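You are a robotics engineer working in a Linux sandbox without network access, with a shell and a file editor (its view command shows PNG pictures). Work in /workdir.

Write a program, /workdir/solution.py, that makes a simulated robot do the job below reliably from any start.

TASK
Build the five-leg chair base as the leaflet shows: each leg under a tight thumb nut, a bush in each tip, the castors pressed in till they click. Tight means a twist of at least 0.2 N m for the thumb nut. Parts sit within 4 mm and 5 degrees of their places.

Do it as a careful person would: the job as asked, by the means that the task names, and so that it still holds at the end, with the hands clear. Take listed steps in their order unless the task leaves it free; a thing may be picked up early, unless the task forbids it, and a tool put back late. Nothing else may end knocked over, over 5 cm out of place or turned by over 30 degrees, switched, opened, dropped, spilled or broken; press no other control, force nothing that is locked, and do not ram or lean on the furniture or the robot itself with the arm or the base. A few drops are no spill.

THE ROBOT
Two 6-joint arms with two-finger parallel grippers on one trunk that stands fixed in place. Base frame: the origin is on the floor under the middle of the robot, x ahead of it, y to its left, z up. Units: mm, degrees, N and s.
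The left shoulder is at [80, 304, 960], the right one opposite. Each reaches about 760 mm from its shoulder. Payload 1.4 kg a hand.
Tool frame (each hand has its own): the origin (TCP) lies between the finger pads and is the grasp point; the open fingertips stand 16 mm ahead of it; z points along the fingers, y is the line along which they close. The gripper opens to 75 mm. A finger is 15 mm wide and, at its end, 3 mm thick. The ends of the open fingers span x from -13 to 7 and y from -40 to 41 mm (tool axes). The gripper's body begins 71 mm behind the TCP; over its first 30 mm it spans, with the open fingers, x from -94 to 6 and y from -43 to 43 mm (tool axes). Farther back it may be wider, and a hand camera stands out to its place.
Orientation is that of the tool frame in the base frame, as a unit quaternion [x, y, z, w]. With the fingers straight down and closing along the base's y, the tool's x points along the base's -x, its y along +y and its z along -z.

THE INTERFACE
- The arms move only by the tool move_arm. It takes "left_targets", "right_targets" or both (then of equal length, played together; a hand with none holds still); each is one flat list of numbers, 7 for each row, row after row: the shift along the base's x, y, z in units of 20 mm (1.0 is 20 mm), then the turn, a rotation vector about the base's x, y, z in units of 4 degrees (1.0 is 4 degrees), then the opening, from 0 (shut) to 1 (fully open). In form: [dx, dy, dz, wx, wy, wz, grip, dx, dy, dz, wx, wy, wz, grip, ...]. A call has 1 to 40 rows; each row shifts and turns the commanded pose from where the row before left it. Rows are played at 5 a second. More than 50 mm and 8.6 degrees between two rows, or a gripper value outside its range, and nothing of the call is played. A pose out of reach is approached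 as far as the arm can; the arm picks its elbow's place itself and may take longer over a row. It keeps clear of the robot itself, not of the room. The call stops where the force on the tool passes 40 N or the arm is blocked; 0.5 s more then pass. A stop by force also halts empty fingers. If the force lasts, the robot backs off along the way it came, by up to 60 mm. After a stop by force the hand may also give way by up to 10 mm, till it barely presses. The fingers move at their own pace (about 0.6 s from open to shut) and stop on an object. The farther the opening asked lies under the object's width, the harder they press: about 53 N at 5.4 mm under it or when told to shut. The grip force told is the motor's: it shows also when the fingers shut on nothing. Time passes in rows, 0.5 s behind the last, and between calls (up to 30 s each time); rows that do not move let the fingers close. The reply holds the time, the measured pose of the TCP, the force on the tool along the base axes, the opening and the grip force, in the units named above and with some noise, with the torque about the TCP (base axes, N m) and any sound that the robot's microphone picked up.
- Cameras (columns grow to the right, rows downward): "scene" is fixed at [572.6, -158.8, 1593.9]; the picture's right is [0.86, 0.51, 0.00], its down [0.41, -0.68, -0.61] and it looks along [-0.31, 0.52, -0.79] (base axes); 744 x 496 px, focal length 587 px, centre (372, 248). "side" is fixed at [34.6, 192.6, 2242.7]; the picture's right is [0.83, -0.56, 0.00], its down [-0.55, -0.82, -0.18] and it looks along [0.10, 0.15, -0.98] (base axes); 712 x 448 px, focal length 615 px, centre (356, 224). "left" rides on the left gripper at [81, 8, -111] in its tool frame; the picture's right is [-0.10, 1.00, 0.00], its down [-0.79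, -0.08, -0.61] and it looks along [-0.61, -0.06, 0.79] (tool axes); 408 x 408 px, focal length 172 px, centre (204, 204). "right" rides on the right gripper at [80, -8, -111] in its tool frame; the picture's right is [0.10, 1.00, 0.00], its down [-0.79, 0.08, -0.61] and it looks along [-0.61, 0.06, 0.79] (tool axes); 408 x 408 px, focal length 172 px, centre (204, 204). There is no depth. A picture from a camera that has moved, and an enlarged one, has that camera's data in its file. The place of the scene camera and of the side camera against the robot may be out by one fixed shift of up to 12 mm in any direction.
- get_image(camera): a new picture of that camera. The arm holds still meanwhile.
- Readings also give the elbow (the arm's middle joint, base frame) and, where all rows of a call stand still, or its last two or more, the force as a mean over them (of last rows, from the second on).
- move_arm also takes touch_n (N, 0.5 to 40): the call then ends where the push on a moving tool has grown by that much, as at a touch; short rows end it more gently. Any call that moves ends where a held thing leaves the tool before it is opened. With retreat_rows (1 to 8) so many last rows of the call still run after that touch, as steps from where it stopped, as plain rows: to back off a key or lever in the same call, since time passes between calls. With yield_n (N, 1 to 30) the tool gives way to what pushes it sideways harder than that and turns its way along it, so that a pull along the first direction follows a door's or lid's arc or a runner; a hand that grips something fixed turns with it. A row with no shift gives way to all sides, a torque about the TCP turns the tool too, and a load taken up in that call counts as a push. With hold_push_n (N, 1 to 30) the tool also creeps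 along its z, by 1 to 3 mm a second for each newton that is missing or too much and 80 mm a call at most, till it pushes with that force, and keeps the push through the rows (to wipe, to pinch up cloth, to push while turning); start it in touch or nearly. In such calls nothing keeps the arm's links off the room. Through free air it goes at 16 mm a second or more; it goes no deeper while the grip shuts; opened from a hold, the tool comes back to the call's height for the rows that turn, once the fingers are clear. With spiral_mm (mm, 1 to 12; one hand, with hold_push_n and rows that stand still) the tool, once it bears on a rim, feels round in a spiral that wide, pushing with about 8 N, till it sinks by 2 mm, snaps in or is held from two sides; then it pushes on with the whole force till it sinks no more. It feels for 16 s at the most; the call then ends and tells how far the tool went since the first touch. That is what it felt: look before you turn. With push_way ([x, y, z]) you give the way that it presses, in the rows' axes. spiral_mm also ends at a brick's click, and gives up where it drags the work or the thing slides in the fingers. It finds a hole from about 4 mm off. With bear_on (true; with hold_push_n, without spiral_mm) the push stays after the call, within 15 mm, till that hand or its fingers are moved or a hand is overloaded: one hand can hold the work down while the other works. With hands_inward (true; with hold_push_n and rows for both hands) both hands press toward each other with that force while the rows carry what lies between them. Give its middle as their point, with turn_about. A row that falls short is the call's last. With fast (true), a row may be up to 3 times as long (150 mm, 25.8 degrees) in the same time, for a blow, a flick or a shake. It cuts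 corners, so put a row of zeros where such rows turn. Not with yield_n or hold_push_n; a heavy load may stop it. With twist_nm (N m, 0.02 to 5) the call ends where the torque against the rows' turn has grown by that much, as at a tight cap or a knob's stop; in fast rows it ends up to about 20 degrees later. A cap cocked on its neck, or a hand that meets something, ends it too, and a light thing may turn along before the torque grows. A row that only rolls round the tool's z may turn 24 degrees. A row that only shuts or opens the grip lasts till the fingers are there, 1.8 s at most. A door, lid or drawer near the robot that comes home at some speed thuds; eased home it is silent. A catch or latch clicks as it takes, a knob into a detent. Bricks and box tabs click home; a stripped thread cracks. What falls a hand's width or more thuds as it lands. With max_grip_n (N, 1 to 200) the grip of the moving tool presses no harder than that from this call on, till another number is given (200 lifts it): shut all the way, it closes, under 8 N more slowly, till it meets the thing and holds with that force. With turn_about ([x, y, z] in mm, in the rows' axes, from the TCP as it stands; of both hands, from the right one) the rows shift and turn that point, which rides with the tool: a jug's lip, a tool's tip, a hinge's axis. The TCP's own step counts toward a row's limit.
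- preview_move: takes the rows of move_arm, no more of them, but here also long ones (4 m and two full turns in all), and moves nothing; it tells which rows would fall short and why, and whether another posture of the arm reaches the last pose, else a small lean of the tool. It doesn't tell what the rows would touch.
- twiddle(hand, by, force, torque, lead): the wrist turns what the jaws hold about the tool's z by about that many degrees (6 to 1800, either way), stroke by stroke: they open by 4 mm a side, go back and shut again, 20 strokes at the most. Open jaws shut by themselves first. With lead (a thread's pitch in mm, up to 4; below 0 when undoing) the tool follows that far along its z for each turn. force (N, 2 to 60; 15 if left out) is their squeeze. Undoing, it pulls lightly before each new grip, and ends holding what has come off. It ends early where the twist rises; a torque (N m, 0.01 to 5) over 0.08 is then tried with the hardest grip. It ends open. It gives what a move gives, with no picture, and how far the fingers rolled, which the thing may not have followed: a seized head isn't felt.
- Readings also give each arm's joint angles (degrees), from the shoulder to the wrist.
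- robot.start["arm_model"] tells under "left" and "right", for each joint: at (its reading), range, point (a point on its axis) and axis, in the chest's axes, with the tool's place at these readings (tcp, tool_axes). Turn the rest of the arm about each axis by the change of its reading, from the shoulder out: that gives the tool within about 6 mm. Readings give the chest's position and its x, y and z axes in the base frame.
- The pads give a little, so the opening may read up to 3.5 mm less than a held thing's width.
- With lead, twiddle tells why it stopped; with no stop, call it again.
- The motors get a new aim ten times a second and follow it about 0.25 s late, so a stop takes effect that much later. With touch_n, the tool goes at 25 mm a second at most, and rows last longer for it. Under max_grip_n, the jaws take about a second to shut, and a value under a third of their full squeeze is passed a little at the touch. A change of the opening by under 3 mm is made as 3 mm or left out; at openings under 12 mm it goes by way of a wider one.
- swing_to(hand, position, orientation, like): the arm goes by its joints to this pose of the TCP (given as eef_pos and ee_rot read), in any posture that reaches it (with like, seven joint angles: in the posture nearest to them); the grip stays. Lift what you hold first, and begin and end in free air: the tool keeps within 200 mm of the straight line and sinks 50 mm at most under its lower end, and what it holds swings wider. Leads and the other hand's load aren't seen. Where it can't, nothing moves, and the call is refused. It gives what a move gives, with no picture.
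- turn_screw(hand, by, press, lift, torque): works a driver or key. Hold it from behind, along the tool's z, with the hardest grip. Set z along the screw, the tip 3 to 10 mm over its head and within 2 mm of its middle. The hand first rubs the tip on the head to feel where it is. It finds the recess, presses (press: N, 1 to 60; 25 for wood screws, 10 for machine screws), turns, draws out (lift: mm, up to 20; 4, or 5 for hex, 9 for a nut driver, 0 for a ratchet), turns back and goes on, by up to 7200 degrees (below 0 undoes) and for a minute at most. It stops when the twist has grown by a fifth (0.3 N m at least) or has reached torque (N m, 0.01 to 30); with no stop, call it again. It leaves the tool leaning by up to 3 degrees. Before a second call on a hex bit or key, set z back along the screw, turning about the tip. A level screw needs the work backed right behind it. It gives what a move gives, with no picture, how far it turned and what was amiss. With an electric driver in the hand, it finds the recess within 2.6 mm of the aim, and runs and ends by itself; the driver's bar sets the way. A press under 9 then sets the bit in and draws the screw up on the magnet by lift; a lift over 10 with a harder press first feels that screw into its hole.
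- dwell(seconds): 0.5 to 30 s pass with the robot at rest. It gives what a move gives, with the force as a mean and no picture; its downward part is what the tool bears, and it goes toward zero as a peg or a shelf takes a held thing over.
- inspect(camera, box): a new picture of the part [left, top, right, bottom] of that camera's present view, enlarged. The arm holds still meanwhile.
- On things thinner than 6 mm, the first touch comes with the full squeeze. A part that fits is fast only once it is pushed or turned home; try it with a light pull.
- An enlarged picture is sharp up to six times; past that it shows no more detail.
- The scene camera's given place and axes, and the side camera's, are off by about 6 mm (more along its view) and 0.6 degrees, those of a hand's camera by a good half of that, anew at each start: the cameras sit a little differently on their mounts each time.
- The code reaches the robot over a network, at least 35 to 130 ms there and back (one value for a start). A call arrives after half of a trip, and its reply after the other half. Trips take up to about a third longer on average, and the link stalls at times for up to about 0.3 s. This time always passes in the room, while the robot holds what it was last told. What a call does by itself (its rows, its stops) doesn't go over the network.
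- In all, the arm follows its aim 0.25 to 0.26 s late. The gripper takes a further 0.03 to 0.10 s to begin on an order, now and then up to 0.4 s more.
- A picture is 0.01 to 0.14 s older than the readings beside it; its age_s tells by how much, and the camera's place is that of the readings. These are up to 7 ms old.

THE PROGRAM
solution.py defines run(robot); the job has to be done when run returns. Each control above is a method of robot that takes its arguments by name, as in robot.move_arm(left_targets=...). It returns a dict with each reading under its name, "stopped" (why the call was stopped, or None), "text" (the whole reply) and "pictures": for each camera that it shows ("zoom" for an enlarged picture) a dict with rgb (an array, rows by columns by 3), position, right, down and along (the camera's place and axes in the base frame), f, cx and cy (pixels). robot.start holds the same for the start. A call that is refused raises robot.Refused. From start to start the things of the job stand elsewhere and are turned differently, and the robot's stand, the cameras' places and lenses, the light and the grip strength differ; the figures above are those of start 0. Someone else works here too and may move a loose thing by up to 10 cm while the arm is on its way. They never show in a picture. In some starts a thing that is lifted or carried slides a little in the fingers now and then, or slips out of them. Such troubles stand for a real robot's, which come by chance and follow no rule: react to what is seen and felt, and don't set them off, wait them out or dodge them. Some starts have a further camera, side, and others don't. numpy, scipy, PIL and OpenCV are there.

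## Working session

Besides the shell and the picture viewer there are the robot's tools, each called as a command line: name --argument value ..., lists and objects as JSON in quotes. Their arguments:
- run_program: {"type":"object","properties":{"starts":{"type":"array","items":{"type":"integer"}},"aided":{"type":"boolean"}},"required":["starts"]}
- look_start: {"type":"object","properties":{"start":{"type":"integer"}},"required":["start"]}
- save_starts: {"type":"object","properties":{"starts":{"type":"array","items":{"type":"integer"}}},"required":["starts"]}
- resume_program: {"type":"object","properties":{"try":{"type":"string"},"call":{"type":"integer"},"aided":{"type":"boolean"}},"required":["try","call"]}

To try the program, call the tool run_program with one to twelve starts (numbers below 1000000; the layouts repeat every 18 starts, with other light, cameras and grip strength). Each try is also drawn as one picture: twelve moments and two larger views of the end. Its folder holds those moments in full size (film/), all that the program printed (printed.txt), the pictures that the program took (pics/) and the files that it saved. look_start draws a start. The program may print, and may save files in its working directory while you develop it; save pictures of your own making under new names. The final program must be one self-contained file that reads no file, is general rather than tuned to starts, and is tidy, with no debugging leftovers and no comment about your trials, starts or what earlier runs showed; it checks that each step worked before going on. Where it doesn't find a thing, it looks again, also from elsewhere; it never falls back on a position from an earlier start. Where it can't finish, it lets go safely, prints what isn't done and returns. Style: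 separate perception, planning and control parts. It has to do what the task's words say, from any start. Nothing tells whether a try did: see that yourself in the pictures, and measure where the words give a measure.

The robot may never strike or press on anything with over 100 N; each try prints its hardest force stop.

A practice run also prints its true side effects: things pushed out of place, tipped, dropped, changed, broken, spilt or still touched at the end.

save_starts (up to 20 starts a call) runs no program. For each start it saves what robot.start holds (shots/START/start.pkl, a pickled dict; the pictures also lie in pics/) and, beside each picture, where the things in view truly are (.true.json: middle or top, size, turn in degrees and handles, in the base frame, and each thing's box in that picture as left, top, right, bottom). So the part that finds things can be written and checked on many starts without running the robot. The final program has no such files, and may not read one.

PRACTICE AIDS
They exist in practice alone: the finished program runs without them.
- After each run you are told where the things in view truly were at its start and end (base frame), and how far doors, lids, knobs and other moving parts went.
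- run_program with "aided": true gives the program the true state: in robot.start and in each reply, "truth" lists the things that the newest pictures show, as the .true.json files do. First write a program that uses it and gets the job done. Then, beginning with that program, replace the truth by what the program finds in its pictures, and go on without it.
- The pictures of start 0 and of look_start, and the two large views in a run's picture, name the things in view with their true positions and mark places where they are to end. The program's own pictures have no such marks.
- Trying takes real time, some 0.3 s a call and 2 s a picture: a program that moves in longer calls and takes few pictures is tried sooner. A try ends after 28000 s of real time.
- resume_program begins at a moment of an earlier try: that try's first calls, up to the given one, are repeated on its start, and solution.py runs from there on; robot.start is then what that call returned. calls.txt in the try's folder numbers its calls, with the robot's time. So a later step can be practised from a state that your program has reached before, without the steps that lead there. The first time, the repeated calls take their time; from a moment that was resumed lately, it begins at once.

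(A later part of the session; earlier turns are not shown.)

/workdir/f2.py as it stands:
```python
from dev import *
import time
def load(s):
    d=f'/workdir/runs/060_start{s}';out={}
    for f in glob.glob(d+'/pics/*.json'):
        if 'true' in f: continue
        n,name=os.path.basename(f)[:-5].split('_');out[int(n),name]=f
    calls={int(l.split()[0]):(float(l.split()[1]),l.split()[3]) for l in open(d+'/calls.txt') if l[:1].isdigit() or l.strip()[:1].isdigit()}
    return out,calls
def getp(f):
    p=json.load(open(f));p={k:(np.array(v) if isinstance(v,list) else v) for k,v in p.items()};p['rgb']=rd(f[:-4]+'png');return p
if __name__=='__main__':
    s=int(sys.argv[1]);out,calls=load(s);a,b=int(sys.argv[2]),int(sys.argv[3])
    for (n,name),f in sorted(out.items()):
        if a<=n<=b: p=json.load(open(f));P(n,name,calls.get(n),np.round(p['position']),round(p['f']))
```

```bash
cd /workdir; cat m/75_skills.py
```

```text
# =============================================================================
# Control: handling loose things
# =============================================================================

FULL_GRIP, LIGHT_GRIP = 200, 14     # N


class Handler:
    """Picks parts up, puts them down and slides things; each step is checked, and a failed one raises Trouble."""

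    def __init__(self, shop):
        self.shop, self.scene = shop, shop.scene

    def _approach(self, move):
        """Looks at the part from over the move's first tool pose; returns how it lies off the plan, if not by much."""
        arm, part, planned = move.arm, move.part, move.part.pose
        tips = transform(move.tools[0], finger_points(move.opening))[:, 2].min()
        self.shop.travel(arm, raised(arm.errors, move.tools[0], part.points()[:, 2].max() - tips + 16), move.opening)
        place = self.scene.place_under(part.kind, part.pose)
        if place is not None:
            self.shop.watch_seat(arm, part.kind, place)
        elif not self.shop.recheck(arm, part):
            raise Trouble(f"the {part.kind} is not where it was")
        offset = difference(part.pose, planned)
        return part.pose @ inverse(planned) if length(offset[:3]) < 6 and length(offset[3:]) < 8 else None

    def grasp(self, pick):
        """Shuts the fingers on a part and returns guesses at its hold; none if the pick must be planned anew."""
        arm, part, motion = pick.arm, pick.part, self._approach(pick)
        if motion is None:
            return []
        arm.clicked = False
        arm.lower(motion @ pick.tools[0], pick.pinch)
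        arm.set_grip(0, max_grip_n=FULL_GRIP)
        if not -5 < arm.width - pick.width < 8:
            raise Trouble(f"the fingers missed the {part.kind}")
        as_it_lay = inverse(arm.tool) @ part.pose @ pick.twin
        slip = difference(as_it_lay @ inverse(pick.hold) @ shift(*pick.pinch), shift(*pick.pinch))
        squared = nudge(slip * [1, 0, 1, 0, 1, 0], pick.pinch) @ pick.hold
        self.scene.loose.remove(part)
        arm.load, arm.hold = part, squared
        return [squared, shift(y=-slip[1]) @ as_it_lay]

    def pick_up(self, arm, guesses):
        """Lifts the part that has been grasped, unless it is caught, and measures its hold."""
        part, before = arm.load, arm.tool[2, 3]
        for height in (36, 30):
            arm.lift(height, 5)
            if arm.tool[2, 3] > before + 23:
                return self.shop.measure_hold(arm, guesses=guesses)
        self.scene.loose.append(part)
        arm.release(12, 30)
        raise Trouble(f"the {part.kind} does not come up")

    def put_down(self, arm, pose):
        part, hold = arm.load, arm.hold
        self.shop.travel(arm, shift(z=16) @ pose @ inverse(hold))
        self.shop.register(arm, self.shop.measure_hold(arm, 0.0)[:1])
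        if has_slid(hold, arm.hold):
            pose = self._way_down(arm)
            self.shop.travel(arm, shift(z=16) @ pose @ inverse(arm.hold))
        self.scene.shunned.append(Body(part.kind, pose))
        arm.lower(pose @ inverse(arm.hold), transform(arm.hold, MIDDLES[part.kind]))
        self.scene.shunned.pop()
        part.pose = arm.load_pose
        self.scene.loose.append(part)
        arm.release(16, 40)
        if not self.shop.recheck(arm, part):
            raise Trouble(f"the {part.kind} did not stay where it was put")

    def get_clear(self, arm):
        """Takes the hand up from wherever it is, and puts down what it carries."""
        arm.anchor()
        if arm.load:
            arm.set_grip(0, max_grip_n=FULL_GRIP)
            arm.load = arm.load if arm.width > 5 else None
        if not arm.load:
            arm.set_grip(arm.width + 12)
        arm.lift(max(self.scene.level + 110 - arm.tool[2, 3], 30))
        if arm.load:
            self.shop.measure_hold(arm, 0.0)
            self.put_down(arm, self._way_down(arm))

    def _way_down(self, arm):
        return Planner(self.scene, [arm], arm.load.kind, [], True).destination(arm)[1]

    def drag(self, drag):
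        """Bears lightly on the far rim of a part with the shut fingers and pulls it along."""
        arm, part, motion = drag.arm, drag.part, self._approach(drag)
        if motion is None:
            return
        start = shift(*transform(motion, middle(part)) - middle(part)) @ drag.tools[0]
        way, tip = drag.tools[-1, :3, 3] - drag.tools[0, :3, 3], FINGERTIP * UP
        arm.approach(shift(z=6) @ start, tip)
        arm.approach(start, tip, touching=True)
        arm.go_on()
        arm.go(arm.line(shift(*way) @ arm.tool, 3), force=1.0 * unit(way) - drag.weight * UP)
        part.pose = shift(*way) @ part.pose
        arm.lift(30)
        if not self.shop.recheck(arm, part):
            raise Trouble(f"the {part.kind} did not follow the fingers")

    def shift_hub(self, arm, way):
        """Slides the hub with its jig, pulling no harder than it takes."""
        scene, shop, pinch = self.scene, self.shop, 12 * UP
        tool, width = hub_grasp(scene, arm, way)
        shop.travel(arm, shift(z=35) @ tool, width + 11)
        before = scene.hub.pose
        shop.observe(arm, {scene.hub: sliding(3, 1)}, [(transform(tool, pinch), 60)])
        arm.lower(scene.hub.pose @ inverse(before) @ tool, pinch)
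        arm.set_grip(0, max_grip_n=FULL_GRIP)
        start, force = arm.tool, 4.0
        for _ in range(30):
            rest = (start[:3, 3] + way - arm.tool[:3, 3]) * [1, 1, 0]
            if rest @ unit(way) < 5 or arm.width < width - 9 or force > 22:
                break
            aim = shift(*way - rest + 8 * unit(rest)) @ start
            if arm.push(aim, force * unit(rest) + min(force, 10) * UP, transform(aim, pinch)):
                break
            if length((start[:3, 3] + way - arm.tool[:3, 3])[:2]) > length(rest) - 3:
                force += 2
        arm.set_grip(0, 2)
        scene.carry(shift(*(arm.tool[:3, 3] - start[:3, 3]) * [1, 1, 0]))
        arm.release(11, 60)
        shop.relocate_hub(arm)


# =============================================================================
# Control: fitting the parts
# =============================================================================

# How far past the rim a part must have sunk to count as in, and the height from which it needs no more stirring.
WELL_IN = {"leg": 7.0, "nut": 2.4, "bush": 6.0, "castor": 7.5}
DEEP = {"leg": 7.5, "bush": 9.0, "castor": 9.0}


class Feeler:
    """The odds that the way in lies so far beside where it seems to be, given the pecks that have missed."""

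    SPOTS = np.c_[(*grid(*[np.arange(-7, 7.1, 0.5)] * 2), np.zeros(29 ** 2))]

    def __init__(self, sight):
        along, across, _ = transform(turn_z(-heading(sight)), self.SPOTS).T
        self.odds = (1 + (along / 1.8) ** 2 + (across / 1.2) ** 2) ** -2

    def _catches(self, places):
        return np.exp(-(length(self.SPOTS[:, :2] - places[..., None, :2]) / 1.7) ** 2)

    def aim(self):
        return self.SPOTS[(self._catches(self.SPOTS) @ self.odds).argmax()]

    def missed(self, place):
        self.odds = self.odds * (1 - 0.85 * self._catches(place))


class Seating:
    """Brings the part in an arm's fingers home at a place; pose is that of its seat, turned to suit the hand."""

    PECKS = 14
    SLANT = 20.0                        # of the line from a castor's axle to the lower part of its stem
    PRESSES = (12, 20, 28, 36, 44)      # N
    SHOVES = (54, 64, 76)               # N; these end in a stop by force, so they have to be quick

    def __init__(self, shop, arm, place, pose):
        self.shop, self.scene, self.arm, self.place = shop, shop.scene, arm, place
        self.kind, self.first_hold, self.aside = arm.load.kind, arm.hold, np.zeros(3)
        turn = heading((inverse(self.scene.seat(self.kind, place)) @ pose)[:3, 0])
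        self.twin, self.entered = turn_z(turn * (self.kind != "leg")), False

    @property
    def tip(self):
        """The part's tip in the tool frame."""
        return transform(self.arm.hold, TIPS[self.kind])

    def offset(self):
        return self.scene.offset(self.kind, self.place, self.arm.load_pose)

    def goal(self, height):
        """The tool's pose with the part at that height over its seat."""
        seat = self.scene.seat(self.kind, self.place)
        return shift(*self.aside + height * UP) @ seat @ self.twin @ inverse(self.arm.hold)

    def enter(self):
        """Feels for the way in with light pecks, first where the camera has it and then round about."""
        arm, kind = self.arm, self.kind
        self.shop.travel(arm, self.goal(ENTRY[kind] + HOVER[kind] + arm.LAST_STRETCH + 1), rest=0)
        arm.clicked = False
        feeler = Feeler(transform(arm.tool, self.tip) - (arm.tool @ arm.errors.mount())[:3, 3])
        for number in range(self.PECKS):
            if number % 2 == 0 or kind == "castor":
                self._line_up()
            landing = self._touch_down(feeler.aim())
            if self._gives_way():
                self.entered = True
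                return
            feeler.missed(landing)
        raise Trouble(f"the {kind} does not find its way in")

    def _line_up(self):
        """Holds the part over its stud or hole and measures both, again if they were not where expected."""
        arm, kind, self.aside = self.arm, self.kind, np.zeros(3)
        height = ENTRY[kind] + HOVER[kind]
        for _ in range(3):
            arm.approach(self.goal(height), self.tip)
            self.shop.watch_seat(arm, kind, self.place)
            if has_slid(self.first_hold, arm.hold) and not (kind == "castor" and self._is_free(self.goal(0))):
                raise Trouble(f"the {kind} has slid in the fingers")
            off = difference(arm.tool, self.goal(height))
            if length(self.offset()[:2]) < 4 and abs(off[2]) < 5 and length(off[3:]) < 3.5:
                return

    def _is_free(self, tools):
        return np.isfinite(pose_costs(self.arm, tools, self.arm.width, self.scene.relief()))

    def _touch_down(self, aside):
        """Brings the tip down to the rim, that far beside the middle; returns where it has truly come."""
        if self.kind != "castor":
            self.aside = aside
            return aside + self.arm.approach(self.goal(ENTRY[self.kind] - 2), self.tip, touching=True)
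        # A stem that meets the rim swings away from the axle, so it had better land on the axle's side.
        self.aside = aside + 0.7 * self.arm.load_pose[:3, 0] * [1, 1, 0]
        return aside + self.arm.lower(self.goal(CASTOR_STEM + 2), self.tip, 1.2)

    def _gives_way(self):
        """Goes on down as long as the part follows, and tells whether that takes it well in."""
        arm, rim, now = self.arm, ENTRY[self.kind], self.offset()[2]
        while True:
            arm.go_on()
            if self.kind == "castor" and self.offset()[2] < rim - 2:
                self.shop.measure_hold(arm, 0.0)
                if angle_between(arm.load_pose[:3, 2], UP) > 7 or length(self.offset()[:2]) > 6:
                    return False
            before, now = now, self.offset()[2]
            if now < rim - WELL_IN[self.kind]:
                return True
            if now > before - 1.5:
                return False

    def _sink(self, height, force, stirs):
        """Pushes the part gently down to that height, stirring harder each time it catches; returns its height."""
        catches, now = 0, self.offset()[2]
        while now > height and catches <= stirs and not self.arm.clicked:
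            stir, wiggle = catches * (2.0 if self.kind == "leg" else 1.2), min(1.2 + 0.8 * catches, 3)
            self.arm.push(self.goal(max(now - 5, height - 1.5)), -(force + catches) * UP,
                          transform(self.arm.tool, self.tip), stir, wiggle)
            before, now = now, self.offset()[2]
            if now > before - 1:
                catches += 1 if now > DEEP[self.kind] else stirs + 1
        return now

    def finish(self, anyhow=False):
        """Brings home a part that has found its way in, lets go and checks it; it is never lifted out again."""
        arm, kind, key = self.arm, self.kind, (self.kind, self.place)
        arm.load, self.aside, whole = None, np.clip(self.offset(), -3, 3) * [1, 1, 0], True
        if kind == "nut":
            Screwing(self.scene, arm, self.place).run(np.clip(self.offset()[2], 0, 9))
            self.scene.fast.add(key)
        elif kind == "castor":
            whole = self._set_castor(anyhow)
        else:
            self._swivel()
            self._sink(0.5, 3, 3)
        arm.release(12, 50 if kind == "castor" else 30)
        if not self.shop.examine(arm, kind, self.place) or (whole and key not in self.scene.fitted):
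            raise Trouble(f"the {kind} does not sit at its place")

    def _set_castor(self, anyhow):
        """Swivels the wheels outward, which they will not do after the click, and presses if the grasp suits that.

        Tells whether the castor ought to be home now.
        """
        arm = self.arm
        try:
            self._sink(7, 3, 3)
            outward = arm.clicked or self._swivel()
            steep = angle_between(arm.tool[:3, 2], -UP) < PRESSING_TILT + 3
            if not (anyhow or outward and (steep or not self.entered)):
                return arm.clicked
            self._sink(0.5, 3, 3)
            if not arm.clicked:
                self._press()
            if not arm.clicked:
                self._right_up()
            return True
        finally:
            if arm.clicked:
                self.scene.fast.add((self.kind, self.place))

    def _swivel(self):
        """Turns the part about its tip toward the heading that it is to have, and tells whether it is done with that.

        A castor that does not follow is already locked in.
        """
        arm = self.arm
        swing = self.scene.swing(self.kind, self.place, arm.load_pose)
        if abs(swing) < 1.5:
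            return True
        angles = np.linspace(0, -swing, int(abs(swing) / 5) + 2)[1:]
        tools = about_upright(transform(arm.tool, self.tip), angles) @ arm.tool
        count = int(np.logical_and.accumulate(self._is_free(tools)).sum())
        if count == 0:
            return False
        start, path = arm.joints, arm.joints_for(tools[:count])
        if self.kind == "castor":
            self.twin = turn_z(swing + angles[count - 1])
            if count > 2:
                arm.go(path[:3])
                arm.clicked |= abs(difference(arm.tool, tools[2])[5]) > 8
                path = joint_line(arm.joints, start) if arm.clicked else path[2:]
        arm.go(path)
        return arm.clicked or count == len(tools)

    def _press(self):
        """Presses a castor in ever harder till it clicks, or till the work gives way.

        The fingers bear on the axle, beside the stem, which would jam under a push straight down. So the push
        slants toward the stem, and the castor is wiggled about its stem meanwhile. A hand that leans outward
        pushes flatter than it is told, so it is told less of a slant.
        """
        arm, castor, start = self.arm, self.arm.load_pose, self.arm.tool
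        slant = self.SLANT - 0.3 * max(90 - angle_between(start[:3, 2], castor[:3, 0]), 0)
        ease, lead = arm.joints + arm.BIAS, arm.lead(-(castor @ turn_y(slant))[:3, 2], transform(castor, CASTOR_AXLE))
        wiggle = arm.joints_for(about_upright(castor[:3, 3], 1.0) @ start) - arm.joints_for(start)
        for force in self.PRESSES + self.SHOVES:
            shove = force in self.SHOVES
            forces = [20] * 3 + [force] * 3 if shove else [force] * 8
            turns = np.zeros(6) if shove else np.array([0, 0, 1, 1, -1, -1, 0, 0]) * force / 9
            arm.send(ease + np.outer(forces, lead) + np.outer(turns, wiggle), fast=shove)
            if arm.clicked or length(self.offset() * [1.6, 1.6, 1]) > 22:
                break
        arm.send([ease] * 3)

    def _right_up(self):
        """Sets a castor upright in its bush again, however it has turned in the fingers."""
        arm = self.arm
        views = arm.looks(close_ups("castor", arm.load_pose))
        castor = held_part(views, "castor", arm.tool, [arm.hold], self.scene.bodies())
        if castor.support > 0.6:
            arm.hold = inverse(arm.tool) @ castor.pose
            self._sink(0.5, 7, 3)


class Screwing:
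    """Runs a nut down its stud with a light grip, which slips when it bears, and tightens it with a hard one."""

    TIGHT = 0.5             # N m as the motors read it, which leaves room for their friction
    PITCH = 1.25
    GRASP_HEIGHT = 20.0     # of the TCP over the nut's foot

    def __init__(self, scene, arm, place):
        self.arm, self.seat = arm, scene.seat("nut", place)[:3, 3]

    def run(self, height):
        twists = []
        self.arm.set_grip(0, max_grip_n=LIGHT_GRIP)
        while height > -1.5:
            try:
                height -= self._stroke(2.0 * (not twists))
            except Trouble:         # the fingers slide round a nut that bears, which may end the stroke
                break
            twists.append(self.arm.moment[2])
            if len(twists) > 2 and height < 3.5 and twists[-1] > np.median(twists[:-1]) + 0.09:
                break
            self._regrip(max(height, 0), STROKE, LIGHT_GRIP)
        self._tighten()

    def _stroke(self, sink):
        """Turns the nut down as far as the wrist goes, and returns by how much it should have sunk."""
        arm, start = self.arm, self.arm.tool
        angle = STROKE + hand_roll(arm.side, start)
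        travel, shares = angle / 360 * self.PITCH, np.linspace(0, 1, int(abs(angle) / 8) + 2)[1:]
        tools = shift(z=-(travel + sink) * shares) @ about_upright(self.seat, -angle * shares) @ start
        arm.go(arm.joints_for(tools), force=np.zeros(3))
        return travel

    def _regrip(self, height, roll, grip):
        """Opens the fingers, rolls the hand back and takes the nut anew, with its foot at that height."""
        arm = self.arm
        arm.set_grip(38, 2)
        now = hand_roll(arm.side, arm.tool)
        rolls = heading(self.seat - shoulder(arm.side)) + np.linspace(now, roll, int(abs(roll - now) / 8) + 2)[1:]
        place = shift(*self.seat + (height + self.GRASP_HEIGHT) * UP)
        arm.go(arm.joints_for(place @ turn_z(rolls) @ FINGERS_DOWN @ shift(-Grasps.PAD_MIDDLE)))
        arm.set_grip(0, max_grip_n=grip)
        if not 20 < arm.width < 30:
            raise Trouble("the fingers missed the nut on its stud")

    def _tighten(self):
        arm = self.arm
        for _ in range(8):
            self._regrip(0, 30, FULL_GRIP)
            for lead in itertools.chain((3, 5, 7, 8, 9), itertools.repeat(10, 10)):
                arm.send([arm.joints_for(about_upright(self.seat, -lead) @ arm.tool) + arm.BIAS] * 4)
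                if arm.moment[2] > self.TIGHT and lead >= 7:
                    return
                if hand_roll(arm.side, arm.tool) < -60:
                    break
        raise Trouble("the nut does not get tight")
```

```bash
cd /workdir; cat f5.py; cat f4.py; cat f1.py; cat f9.py; nproc; free -g
```

```text
from f4 import *
def setup(s,kind):
    J,S,fixed=world(s)
    for k,pose,sup,mer in pickle.load(open(f'v/loose{s}.pkl','rb')):
        b=Body(k,pose);b.support,b.merit=sup,mer
        if k!='leg': S.loose.append(b)
    for pl in PLACES:
        for kd in ORDER[:ORDER.index(kind)]: S.fitted[kd,pl]=Body(kd,S.seat(kd,pl))
    part=max((p for p in S.loose if p.kind==kind),key=lambda p:p.position[0])
    return J,S,part
if __name__=='__main__':
  for s,kind in ((140,'bush'),(136,'bush'),(132,'nut'),(139,'nut')):
    J,S,part=setup(s,kind);arm=J.shop.arms['right'];pl=Planner(S,J.arms,kind,[0],True)
    P(s,kind,np.round(middle(part)),'holding',np.round(np.percentile(pl.holding[arm],[0,25,50,75],method='nearest')))
    for name,rel in (('all',S.relief()),('alone',S.relief(without=[o for o in S.loose if o is not part])),('no leaflet',Relief(S.level-9).plus([S.board,part])),('no board',Relief(S.level-9).plus([S.leaflet,part])),('bare',Relief(S.level-9).plus([part])),('none',Relief(S.level-9))):
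        P('  ',name,show(pl.best_pick(part,True,rel)))
    P('   drag',show(plan_drag(J.arms,part,S.relief(without=[part]))),'| bare',show(plan_drag(J.arms,part,Relief(S.level-9))))
from f2 import *
from f1 import mk,show,scene_for
OLD={136:'051_start82',132:'051_start78',139:'051_start85',140:'051_start86',142:'051_start88'}
def world(s):
    b,h,l,c=pickle.load(open(f'v/loc{s}.pkl','rb'));J,S0=scene_for(OLD[s])
    S=Scene(Body('board',b),Body('hub',h),Body('leaflet',l));S.surveyed=True;S.mount.pose=S0.mount.pose;S.settle()
    return J,S,{n:Camera(p) for n,p in c.items()}
def survey(s,J,S,fixed,first,count=200):
    out,calls=load(s);fx={n:np.array(json.load(open(out[0,n]))['position']) for n in fixed}
    views=[];seen_hand=False;wide=None
    for k in sorted(out):
        if k[0]<first: continue
        p=getp(out[k]);name=[n for n in fx if abs(p['position']-fx[n]).max()<1]
        if name:
            if seen_hand: break
            views.append(View(p,fixed[name[0]]))
        elif k[1] in MIRROR:
            seen_hand=True
            if count==0: break
            count-=1
            arm=J.shop.arms[k[1]];arm.width=75
            wide=arm.view(p,Camera(stated_camera_pose(p)))
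            fit=find_camera(wide,[S.board],loosely(12,4)**2,[S.mount]);views.append(wide);wide.tag=k[0];wide.sup=fit.support()
        else:
            v=arm.view(p,wide.camera);v.tag=k[0];v.sup=wide.sup;views[-1]=v
    return views
if __name__=='__main__':
    s,first,count=map(int,sys.argv[1:4]);x,y=map(float,sys.argv[4:6]);kind=sys.argv[6]
    J,S,fixed=world(s);views=survey(s,J,S,fixed,first,count)
    P([(getattr(v,'tag',None),round(getattr(v,'sup',0),2)) for v in views if hasattr(v,'tag')])
    place=np.array([x,y,S.level-9]);near=best_views(views,place)
    P('near',[(getattr(v,'tag',None),round(v.scale(place),2)) for v in near])
    tiles=list(transform(S.board.pose,[(x,y,0) for y in (-170,-450) for x in (180,)]))
    for c in tiles: find_parts(views,S,c,150,False)
    for p in S.loose: P(p.kind,np.round(middle(p)),np.round(p.pose[:3,2],2),round(p.support,2),round(p.merit))
    pickle.dump([(p.kind,p.pose,p.support,p.merit) for p in S.loose],open(f'v/loose{s}.pkl','wb'))
    ims=[]
    for v in near:
        im=np.ascontiguousarray(v.rgb if hasattr(v,'rgb') else v.picture['rgb']) if 0 else None
    S.loose=[p for p in S.loose if length(middle(p)[:2]-place[:2])<120]
    for pl in PLACES:
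        for kd in ORDER[:ORDER.index(kind)]: S.fitted[kd,pl]=Body(kd,S.seat(kd,pl))
    P(show(choose_move(S,J.arms,kind,[0])))
from dev import *
import time
def scene_for(run):
    J=job_before(run,10**6);S=J.scene
    for a in J.arms: a.mishaps=[];a.stalls=[]
    S.shunned=[]
    return J,S
def mk(kind,rest,x,y,yaw,S):
    floor=Relief(S.level-BOARD_THICKNESS).plus([S.board])
    z=float(floor.top(np.array([x,y,0.])))
    b=Body(kind,shift(x,y,z)@turn_z(yaw)@RESTS[kind][rest]);b.merit=80;b.support=.9;return b
def show(m):
    if m is None: return 'None'
    t=m.tools[0]
    return f"{type(m).__name__} {m.part.kind} {m.arm.side} cost {m.cost:.0f} tilt {angle_between(t[:3,2],-UP):.0f} elbow {m.arm.errors.joints_for(t)[2]:.0f}"+(f" way {np.round(m.tools[-1,:3,3]-t[:3,3])}" if isinstance(m,Drag) else '')
CASES={'136':('051_start82','bush',[('bush',2,712,-115,0)]),
 '132':('051_start78','nut',[('nut',0,668,-100,0),('bush',0,625,-152,0)]),
 '139':('051_start85','nut',[('nut',0,705,-70,0),('bush',1,714,-100,0)]),
 '140':('051_start86','bush',[('bush',1,708,-24,0)])}
if __name__=='__main__':
  for k in sys.argv[1:]:
    run,kind,parts=CASES[k];J,S=scene_for(run)
    P(k,'board',np.round(S.board.position),round(heading(S.board.pose[:3,0])),'level',S.level,'leaflet',np.round(S.leaflet.position),'fitted',len(S.fitted))
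    S.loose=[mk(*p,S) for p in parts]
    for b in S.loose: P('  in board frame',b.kind,np.round(transform(inverse(S.board.pose),middle(b))),'from shoulder',[round(length((middle(b)-shoulder(s))[:2])) for s in MIRROR])
    for key in list(S.fitted):
        if key[1]==0 and ORDER.index(key[0])>=ORDER.index(kind): del S.fitted[key]
    pl=S.open_places(kind) or [0]
    t=time.time();P('  ',show(choose_move(S,J.arms,kind,pl)),round(time.time()-t,1))
from dev import *
for d in sorted(glob.glob('runs/05[13]_start*')+glob.glob('runs/044_start*')+glob.glob('runs/038_start*')):
    ks=sorted(int(f.split('ck_')[1][:-4]) for f in glob.glob(d+'/ck_*'))
    if not ks: continue
    try: J=undump(f'{d}/ck_{ks[min(1,len(ks)-1)]}.pkl')
    except Exception as e: P(d,'fail');continue
    L,R=[a.errors for a in J.arms];row=[]
    for E in (L,R):
        r=np.array([difference(cp,E._cameras(E.values,q[None],se[None])[0]) for q,se,cp,w in E.sightings if not np.isnan(q[0])])
        row.append(f"n{len(r)} med {np.median(length(r[:,:3])):.1f} max {length(r[:,:3]).max():4.1f}")
    P(d[5:].ljust(13),np.round(L.values[:6],1),'R-L',np.round(difference(R.foot()@shift(*shoulder('right')),L.foot()@shift(*shoulder('right'))),1),'|',' | '.join(row))
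2
               total        used        free      shared  buff/cache   available
Mem:               3           0           3           0           0           3
Swap:              0           0           0
```

```bash
cd /workdir; ls runs/060_start140 | head; tail -30 runs/060_start140/printed.txt; tail -25 runs/060_start140/calls.txt | cut -c1-400; cat m/10_geometry.py | sed -n 1,104p | grep -n "def \|=" | head -60; grep -n "JOINT_LOW\|JOINT_HIGH\|STRETCHED" m/*.py | head -30
```

```text
calls.txt
film
film.png
pics
printed.txt
solution.py
trouble at 528 s: the leg is not where it was
trouble at 580 s: the left arm was stopped in row 10 (left hand): the force on the tool passed its limit at 40 N (the readings are from after the stop); the commanded pose is now the measured one
trouble at 1868 s: the bush is not where it was
trouble at 2174 s: the bush did not follow the fingers
trouble at 3167 s: the castor does not come up
trouble at 3290 s: the left arm was sent out of its reach
trouble at 3294 s: the left arm was sent out of its reach
trouble at 3298 s: the left arm was sent out of its reach
trouble at 3301 s: the left arm was sent out of its reach
trouble at 3305 s: the left arm was sent out of its reach
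gave up: the hands do not get clear
not done: 1 of the 5 places lack their bush
not done: 2 of the 5 places lack their castor
1483 3285.5 s move_arm
1484 3286.5 s move_arm
1485 3288.0 s move_arm
1486 3289.1 s move_arm
1487 3290.0 s swing_to
1488 3290.8 s swing_to
1489 3292.2 s move_arm
1490 3293.1 s move_arm
1491 3293.9 s swing_to
1492 3294.7 s swing_to
1493 3295.9 s move_arm
1494 3296.8 s move_arm
1495 3297.6 s swing_to
1496 3298.5 s swing_to
1497 3299.7 s move_arm
1498 3300.5 s move_arm
1499 3301.4 s swing_to
1500 3302.2 s swing_to
1501 3303.5 s move_arm
1502 3304.3 s move_arm
1503 3305.1 s swing_to
1504 3305.9 s swing_to
1505 3307.2 s move_arm
1506 3308.0 s move_arm
1507 3308.8 s swing_to
2:# =============================================================================
4:# =============================================================================
6:UP = np.array([0.0, 0.0, 1.0])
9:def shift(x=0.0, y=0.0, z=0.0):
11:    x, y, z = np.broadcast_arrays(x, y, z)
12:    pose = np.tile(np.eye(4), x.shape + (1, 1))
13:    pose[..., 0, 3], pose[..., 1, 3], pose[..., 2, 3] = x, y, z
17:def _turn(angle, i, j):
18:    angle = np.radians(angle)
19:    pose = np.tile(np.eye(4), np.shape(angle) + (1, 1))
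20:    pose[..., i, i] = pose[..., j, j] = np.cos(angle)
21:    pose[..., j, i] = np.sin(angle)
22:    pose[..., i, j] = -np.sin(angle)
26:def turn_x(angle):
30:def turn_y(angle):
34:def turn_z(angle):
38:def make_pose(position, rotation):
39:    pose = np.eye(4)
40:    pose[:3, :3], pose[:3, 3] = rotation, position
44:def inverse(pose):
45:    result = np.array(pose)
46:    result[..., :3, :3] = np.swapaxes(pose[..., :3, :3], -1, -2)
47:    result[..., :3, 3] = -(result[..., :3, :3] @ pose[..., :3, 3:])[..., 0]
51:def transform(pose, points):
53:    points = np.asarray(points, float)
54:    if points.ndim == 1:
59:def nudge(step, pivot):
61:    rotation = Rotation.from_rotvec(step[3:], degrees=True).as_matrix()
65:def about_upright(point, angle):
70:def difference(goal, pose):
72:    rotation = Rotation.from_matrix(goal[..., :3, :3] @ np.swapaxes(pose[..., :3, :3], -1, -2))
73:    return np.concatenate([goal[..., :3, 3] - pose[..., :3, 3], rotation.as_rotvec(degrees=True)], -1)
76:def blend(start, goal, share):
80:def length(vector):
81:    return np.linalg.norm(vector, axis=-1)
84:def unit(vector):
88:def heading(vector):
92:def angle_between(a, b):
96:def wrap(angle, period=360.0):
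100:def righted(pose, axis, toward=UP):
102:    normal = unit(np.cross(axis, toward)) * angle_between(axis, toward)
m/20_models.py:264:JOINT_LOW = np.array([-145.0, -85.0, 23.0, -87.0, 4.0, -117.0])     # the elbow is kept a little bent
m/20_models.py:265:JOINT_HIGH = np.array([145.0, 116.0, 172.0, 87.0, 176.0, 117.0])
m/20_models.py:266:STRETCHED = 36.0            # with the elbow straighter than this, friction reads as a large force
m/20_models.py:318:    too_straight = np.maximum(JOINT_LOW[2] - joints[..., 2:3], 0)
m/20_models.py:319:    return np.clip(joints + too_straight * [0, -0.49, 1, -0.51, 0, 0], JOINT_LOW, JOINT_HIGH)
m/50_space.py:61:    elbows = np.minimum(errors.joints_for(tools)[..., 2], min(errors.joints_for(tool)[2], STRETCHED))
m/55_grasps.py:55:    room = np.minimum(joints - JOINT_LOW, JOINT_HIGH - joints)
m/55_grasps.py:58:    stretch = 20 * np.maximum(1 - (elbow - JOINT_LOW[2]) / 30, 0) ** 2.5 + np.maximum(elbow - 135, 0) / 3
m/60_control.py:168:        if stopped and self.joints[2] < STRETCHED:
m/60_control.py:182:            if self.joints[2] > STRETCHED:
```

```bash
cd /workdir; cat m/50_space.py; sed -n 1,140p m/70_looking.py; cat x/t.py
```

```text
# =============================================================================
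# Planning: free space and routes
# =============================================================================

class Relief:
    """The height of whatever stands at each place of a grid."""

    CELL, CORNER, SIZE = 2.0, np.array([-400.0, -800.0]), np.array([700, 1000])

    def __init__(self, heights):
        self.heights = np.broadcast_to(np.float32(heights), self.SIZE).copy()
        self._widened = {}

    def _cells(self, points):
        return np.clip(np.round((points[..., :2] - self.CORNER) / self.CELL), 0, self.SIZE - 1).astype(int)

    def plus(self, bodies):
        relief = Relief(self.heights)
        for solid in (solid for body in bodies for solid in body.solids()):
            middle, reach = solid[0][:3, 3], abs(solid[0][:3, :3]) @ solid[1]
            low, high = self._cells(middle - reach), self._cells(middle + reach) + 1
            rows, columns = grid(np.arange(low[0], high[0]), np.arange(low[1], high[1]))
            starts = np.c_[self.CORNER + self.CELL * np.c_[rows, columns], np.zeros(len(rows))]
            enter, leave = crossing(solid, starts, np.tile(UP, (len(rows), 1)))
            relief.heights[rows, columns] = np.maximum(relief.heights[rows, columns], leave * (leave > enter))
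        return relief

    def top(self, points, margin=0):
        """The greatest height within margin of each point."""
        if margin not in self._widened:
            across = 2 * int(margin / self.CELL) + 1
            disc = cv2.getStructuringElement(cv2.MORPH_ELLIPSE, (across, across))
            self._widened[margin] = cv2.dilate(self.heights, disc)
        cells = self._cells(points)
        return self._widened[margin][cells[..., 0], cells[..., 1]]

    def gap(self, poses, points, margin):
        """How far the points, at each of the poses, are above all within margin of them."""
        placed = transform(poses, points)
        return (placed[..., 2] - self.top(placed, margin)).min(-1)


def joint_line(start, goal, step=6.5):
    count = int(abs(goal - start).max() / step) + 1
    return start + np.linspace(0, 1, count + 1)[1:, None] * (goal - start)


def one_way_down(side, joints, point, drop):
    """Turns of the joints, none of them small, that together take a point on the tool straight down by drop."""
    wanted, freedom = np.array([0.7, 1.7, 1.7, 0.0, 0.0, 1.2]), np.array([0.01, 1, 1, 20, 20, 0.01])
    slopes = jacobian(side, joints, point)[:3]
    return wanted + freedom * (slopes.T @ np.linalg.solve(slopes * freedom @ slopes.T, -drop * UP - slopes @ wanted))


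def raised(errors, tool, heights):
    """The poses that high over a tool pose, each drawn in as far as it takes not to stretch the elbow more."""
    inward = unit((shoulder(errors.side) - tool[:3, 3]) * [1, 1, 0])
    tools = shift(z=np.asarray(heights))[..., None, :, :] @ shift(*np.outer(inward, np.arange(0, 60, 0.3))) @ tool
    elbows = np.minimum(errors.joints_for(tools)[..., 2], min(errors.joints_for(tool)[2], STRETCHED))
    return np.take_along_axis(tools, elbows.argmax(-1)[..., None, None, None], -3)[..., 0, :, :]


def plan_route(errors, start, goal, points, relief):
    """Joint readings that take the hand (its points, tool frame) up, across and down, no higher than needed."""
    def rise(joints, height):
        tool = errors.links(joints)[-1]
        lift = height - transform(tool, points)[:, 2].min()
        if lift < 3:
            return joints[None]
        lifts = np.linspace(0, lift, int(lift / 22) + 2)[1:]
        return np.r_[[joints], within_limits(errors.joints_for(raised(errors, tool, lifts)))]

    for height in relief.heights.min() + np.arange(40, 320, 20):
        up, down = rise(start, height), rise(goal, height)[::-1]
        for via in (down[0], np.r_[up[-1, 0], down[0, 1:]], np.r_[down[0, 0], up[-1, 1:]]):
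            dense = np.r_[joint_line(up[-1], via, 2), joint_line(via, down[0], 2)]
            if relief.gap(errors.links(dense)[-1], points, 20).min() > 14:
                return np.r_[up[1:], joint_line(up[-1], via), joint_line(via, down[0]), down[1:]]
    raise Trouble("there is no free way for the arm")


def hand_pose(side, reach, swing, height, roll=0.0, tilt=0.0, tilt_way=0.0):
    """A tool pose by its place round the shoulder; the fingers tilt outward, or tilt_way from that."""
    foot = shoulder(side) * [1, 1, 0]
    return (shift(*foot) @ turn_z(swing) @ shift(reach, 0, height) @ turn_z(tilt_way) @ turn_y(-tilt)
            @ turn_z(roll - tilt_way) @ FINGERS_DOWN)


# =============================================================================
# Control: moving the cameras about and keeping the scene up to date
# =============================================================================

PARKINGS = [{"left": 55, "right": -55}, {"left": 105, "right": -55}, {"left": 5, "right": -100}]
# Poses from which an arm learns its errors: reach, swing, height, roll, tilt, way of the tilt.
TOUR = [(340, 0, 210, 0, 0, 0), (380, 22, 160, -70, 0, 0), (400, -18, 160, 70, 0, 0), (440, 0, 140, 20, 30, 0),
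        (360, 12, 160, -30, 25, -90), (300, -12, 190, 40, 20, 90), (450, 0, 120, -60, 0, 0),
        (560, -8, 170, 0, 35, 0), (330, 0, 120, 0, 0, 0)]
TILE = 300.0
CLOSE_REACHES = (10, 7, 5, 3, 2, 2)


def close_ups(kind, pose):
    """The middles and radii of the close looks that tell the pose of a part."""
    if kind == "leg":
        return [(transform(pose, [x, 0, LEG_HEIGHT / 2]), 34) for x in (LEG_HOLE, LEG_SOCKET)]
    return [(transform(pose, MIDDLES[kind]), SIZES[kind] + 12)]


class Workshop:
    """The robot with its arms and cameras, and what it knows of the scene."""

    def __init__(self, robot):
        pictures = robot.start["pictures"]
        self.robot = robot
        self.arms = {side: Arm(robot, side, pictures[side]) for side in MIRROR}
        self.fixed = {name: (Lens(picture), Camera(stated_camera_pose(picture)))
                      for name, picture in pictures.items() if name not in MIRROR}
        self.parking, self.parked, self.scene = PARKINGS[0], set(), None

    # ---- getting about

    def travel(self, arm, tool, grip=None, rest=2):
        """Takes the tool to a pose by a free route, while the other arm keeps out of the way."""
        self.park(*[other for other in self.arms.values() if other is not arm])
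        if arm.side in self.parked:
            self.parked.remove(arm.side)
            arm.anchor()            # a stop of the other arm sets the commands of both anew
        self._drive(arm, tool, grip, rest)
        arm.venture = tool

    def park(self, *arms):
        for arm in arms:
            if arm.side not in self.parked:
                self._drive(arm, hand_pose(arm.side, 240, self.parking[arm.side], 1010, tilt=5), None, 0)
                self.parked.add(arm.side)

    def _drive(self, arm, tool, grip, rest):
        arm.correction, arm.aim, arm.venture = np.eye(4), np.zeros(3), None
        goal = arm.joints_for(tool)
        if self.scene is None:
            path = joint_line(arm.joints, goal)
        else:
            path = plan_route(arm.errors, arm.joints, goal, arm.points(), self.scene.relief())
        arm.go(path, grip, rest)

    # ---- first finding the work

    def fixed_view(self, name, picture=None):
        """A view of a fixed camera in which the arms are hidden."""
        picture = picture or self.robot.get_image(camera=name)["pictures"][name]
        return self.hide_arms(View(picture, self.fixed[name][1]))

    def hide_arms(self, view, but=None):
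        for arm in self.arms.values():
            for corners in arm_hulls(arm.errors.links(arm.joints)) * (arm is not but):
                view.hide(corners, 5)
        return view

    def locate(self):
        """Finds the hub, the board and the leaflet, parking the arms elsewhere if they hide them."""
        for self.parking in PARKINGS:
            self.parked.clear()
            self.park(*self.arms.values())
            views = [self.fixed_view(name) for name in self.fixed]
            found = [(view, *find_hub(view)) for view in views]
            view, hub, fit = max(found, key=lambda entry: entry[2].hits[entry[1]])
            if fit.support() > 0.6 and fit.seen[hub] > 250:
                board, fit = find_board(view, hub)
                if fit.support() > 0.5:
                    break
        else:
            raise Trouble("the hub and its board were not found")
        board.pose = board.pose @ turn_z(180 * (heading(board.pose[:3, 0]) ** 2 > 110 ** 2))
        hub.pose = shift(z=board.position[2] - hub.position[2]) @ hub.pose
        for other in views:
            if other is not view:
                find_camera(other, [board, hub], loosely(15, 1.5) ** 2)
        self.scene = Scene(board, hub, find_leaflet(views, board))

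    def calibrate(self, arm, target):
        """Learns an arm's errors from its camera's views of the board and the hub, till these agree."""
        scene, errors, shots, good = self.scene, arm.errors, [], 0
        away, bodies = target - shoulder(arm.side), [scene.board, scene.hub]
        for number, (reach, swing, height, *turns) in enumerate(TOUR * 2):
            again = number >= len(TOUR)
            if again and good >= 7:
                break
            lean = np.clip((length(away[:2]) - 450) / 8, 0, 25) * (reach < 500)
            height += scene.level + 40 * again
            tool = hand_pose(arm.side, reach + 5 * lean, heading(away) + swing, height, *turns)
            tool = nudge(np.r_[0, 0, 0, lean * unit(np.cross(away, UP))], tool[:3, 3]) @ tool
            if scene.relief().gap(tool, arm.points(), 30) < 10:
                continue
            self.travel(arm, tool, FULL_OPENING, 3)
            view = self._sight(arm)
            shots.append((view, arm.joints, arm.sense))
            fit = find_camera(view, bodies, errors.camera_covariance(arm.joints, arm.sense), [scene.mount])
            good += self._learn(errors, fit, *shots[-1])
        for _ in range(3):
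            good = self._relearn(errors, shots)
            if good >= 7 and errors.misfit() < 2.2:
                break
        if good < 4:
            raise Trouble(f"the {arm.side} hand's camera does not make out the board")

    def _sight(self, arm):
        """A view of the hand's camera, whose seat on the hand is first told from the fingers in it."""
        picture, errors = arm.picture(), arm.errors
        view = View(picture, Camera(errors.mount()))
        fit = Fit([view], [Body("fingers", np.eye(4), finger_shape(arm.width))], {view.camera: loosely(6, 1)})
        if fit.support() > 0.7:
            errors.learn(np.full(6, np.nan), np.zeros(6), view.camera.pose, fit.covariance(view.camera))
        return self.hide_arms(arm.view(picture), but=arm)

    def _learn(self, errors, fit, view, joints, sense):
        """Learns from a view whose camera has been fitted roughly, and tells whether it was good enough for that."""
        if fit.support() < 0.5 or sum(fit.seen.values()) < 80:
            return False
        freedom = {view.camera: loosely(5, 1), self.scene.hub: sliding(0.5, 0.1)}
        fit = Fit([view], fit.bodies, freedom, (4, 3, 2, 2), [self.scene.mount])
        errors.learn(joints, sense, view.camera.pose, fit.covariance(view.camera))
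        return True

    def _relearn(self, errors, shots):
        """Learns from all the views anew, each searched widely; returns how many were good."""
        scene, fits = self.scene, []
def run(robot):
    class R:
        def __getattr__(s,n):
            f=getattr(robot,n)
            if n in('start','Refused'): return f
            def g(**k):
                r=f(**k)
                if 'reach' in r['text'] or r['stopped']: print('   >>',n,r['stopped'],r['text'][:500].replace('\n',' | '))
                return r
            return g
    pic=robot.get_image(camera='left')['pictures']['left']
    arm=Arm(R(),'left',pic)
    q=np.array([26.7,-2.1,134.6,49.1,112.3,84.8]);T=forward('left',q)
    tip=np.array([258,250,790.])
    for ang in (-30,-45,-57):
        G=shift(z=-14)@about_upright(tip,ang)@T
        print('ang',ang,np.round(backward('left',G),1),np.round(G[:3,3]),'cam',np.round(transform(G,[80,8,-111])))
        try:
            arm.go(joint_line(arm.joints,backward('left',shift(z=90)@T)))
            arm.go(joint_line(arm.joints,backward('left',shift(z=-14)@T)))
            arm.go(backward('left',shift(z=-14)@about_upright(tip,np.linspace(0,ang,12))@T))
            print('  at',np.round(arm.joints,1),np.round(arm.force,1))
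            arm.lift(50)
            print('  lifted',np.round(arm.joints,1))
        except Trouble as t:
            print('  trouble',t,np.round(arm.joints,1))
            try:
                out=unit((arm.tool[:3,3]-shoulder('left'))*[1,1,0])
                arm.go(arm.line(shift(*50*(out+UP))@arm.tool,8));print('  outward ok',np.round(arm.joints,1))
            except Trouble as t: print('  outward trouble',t,np.round(arm.joints,1))
```

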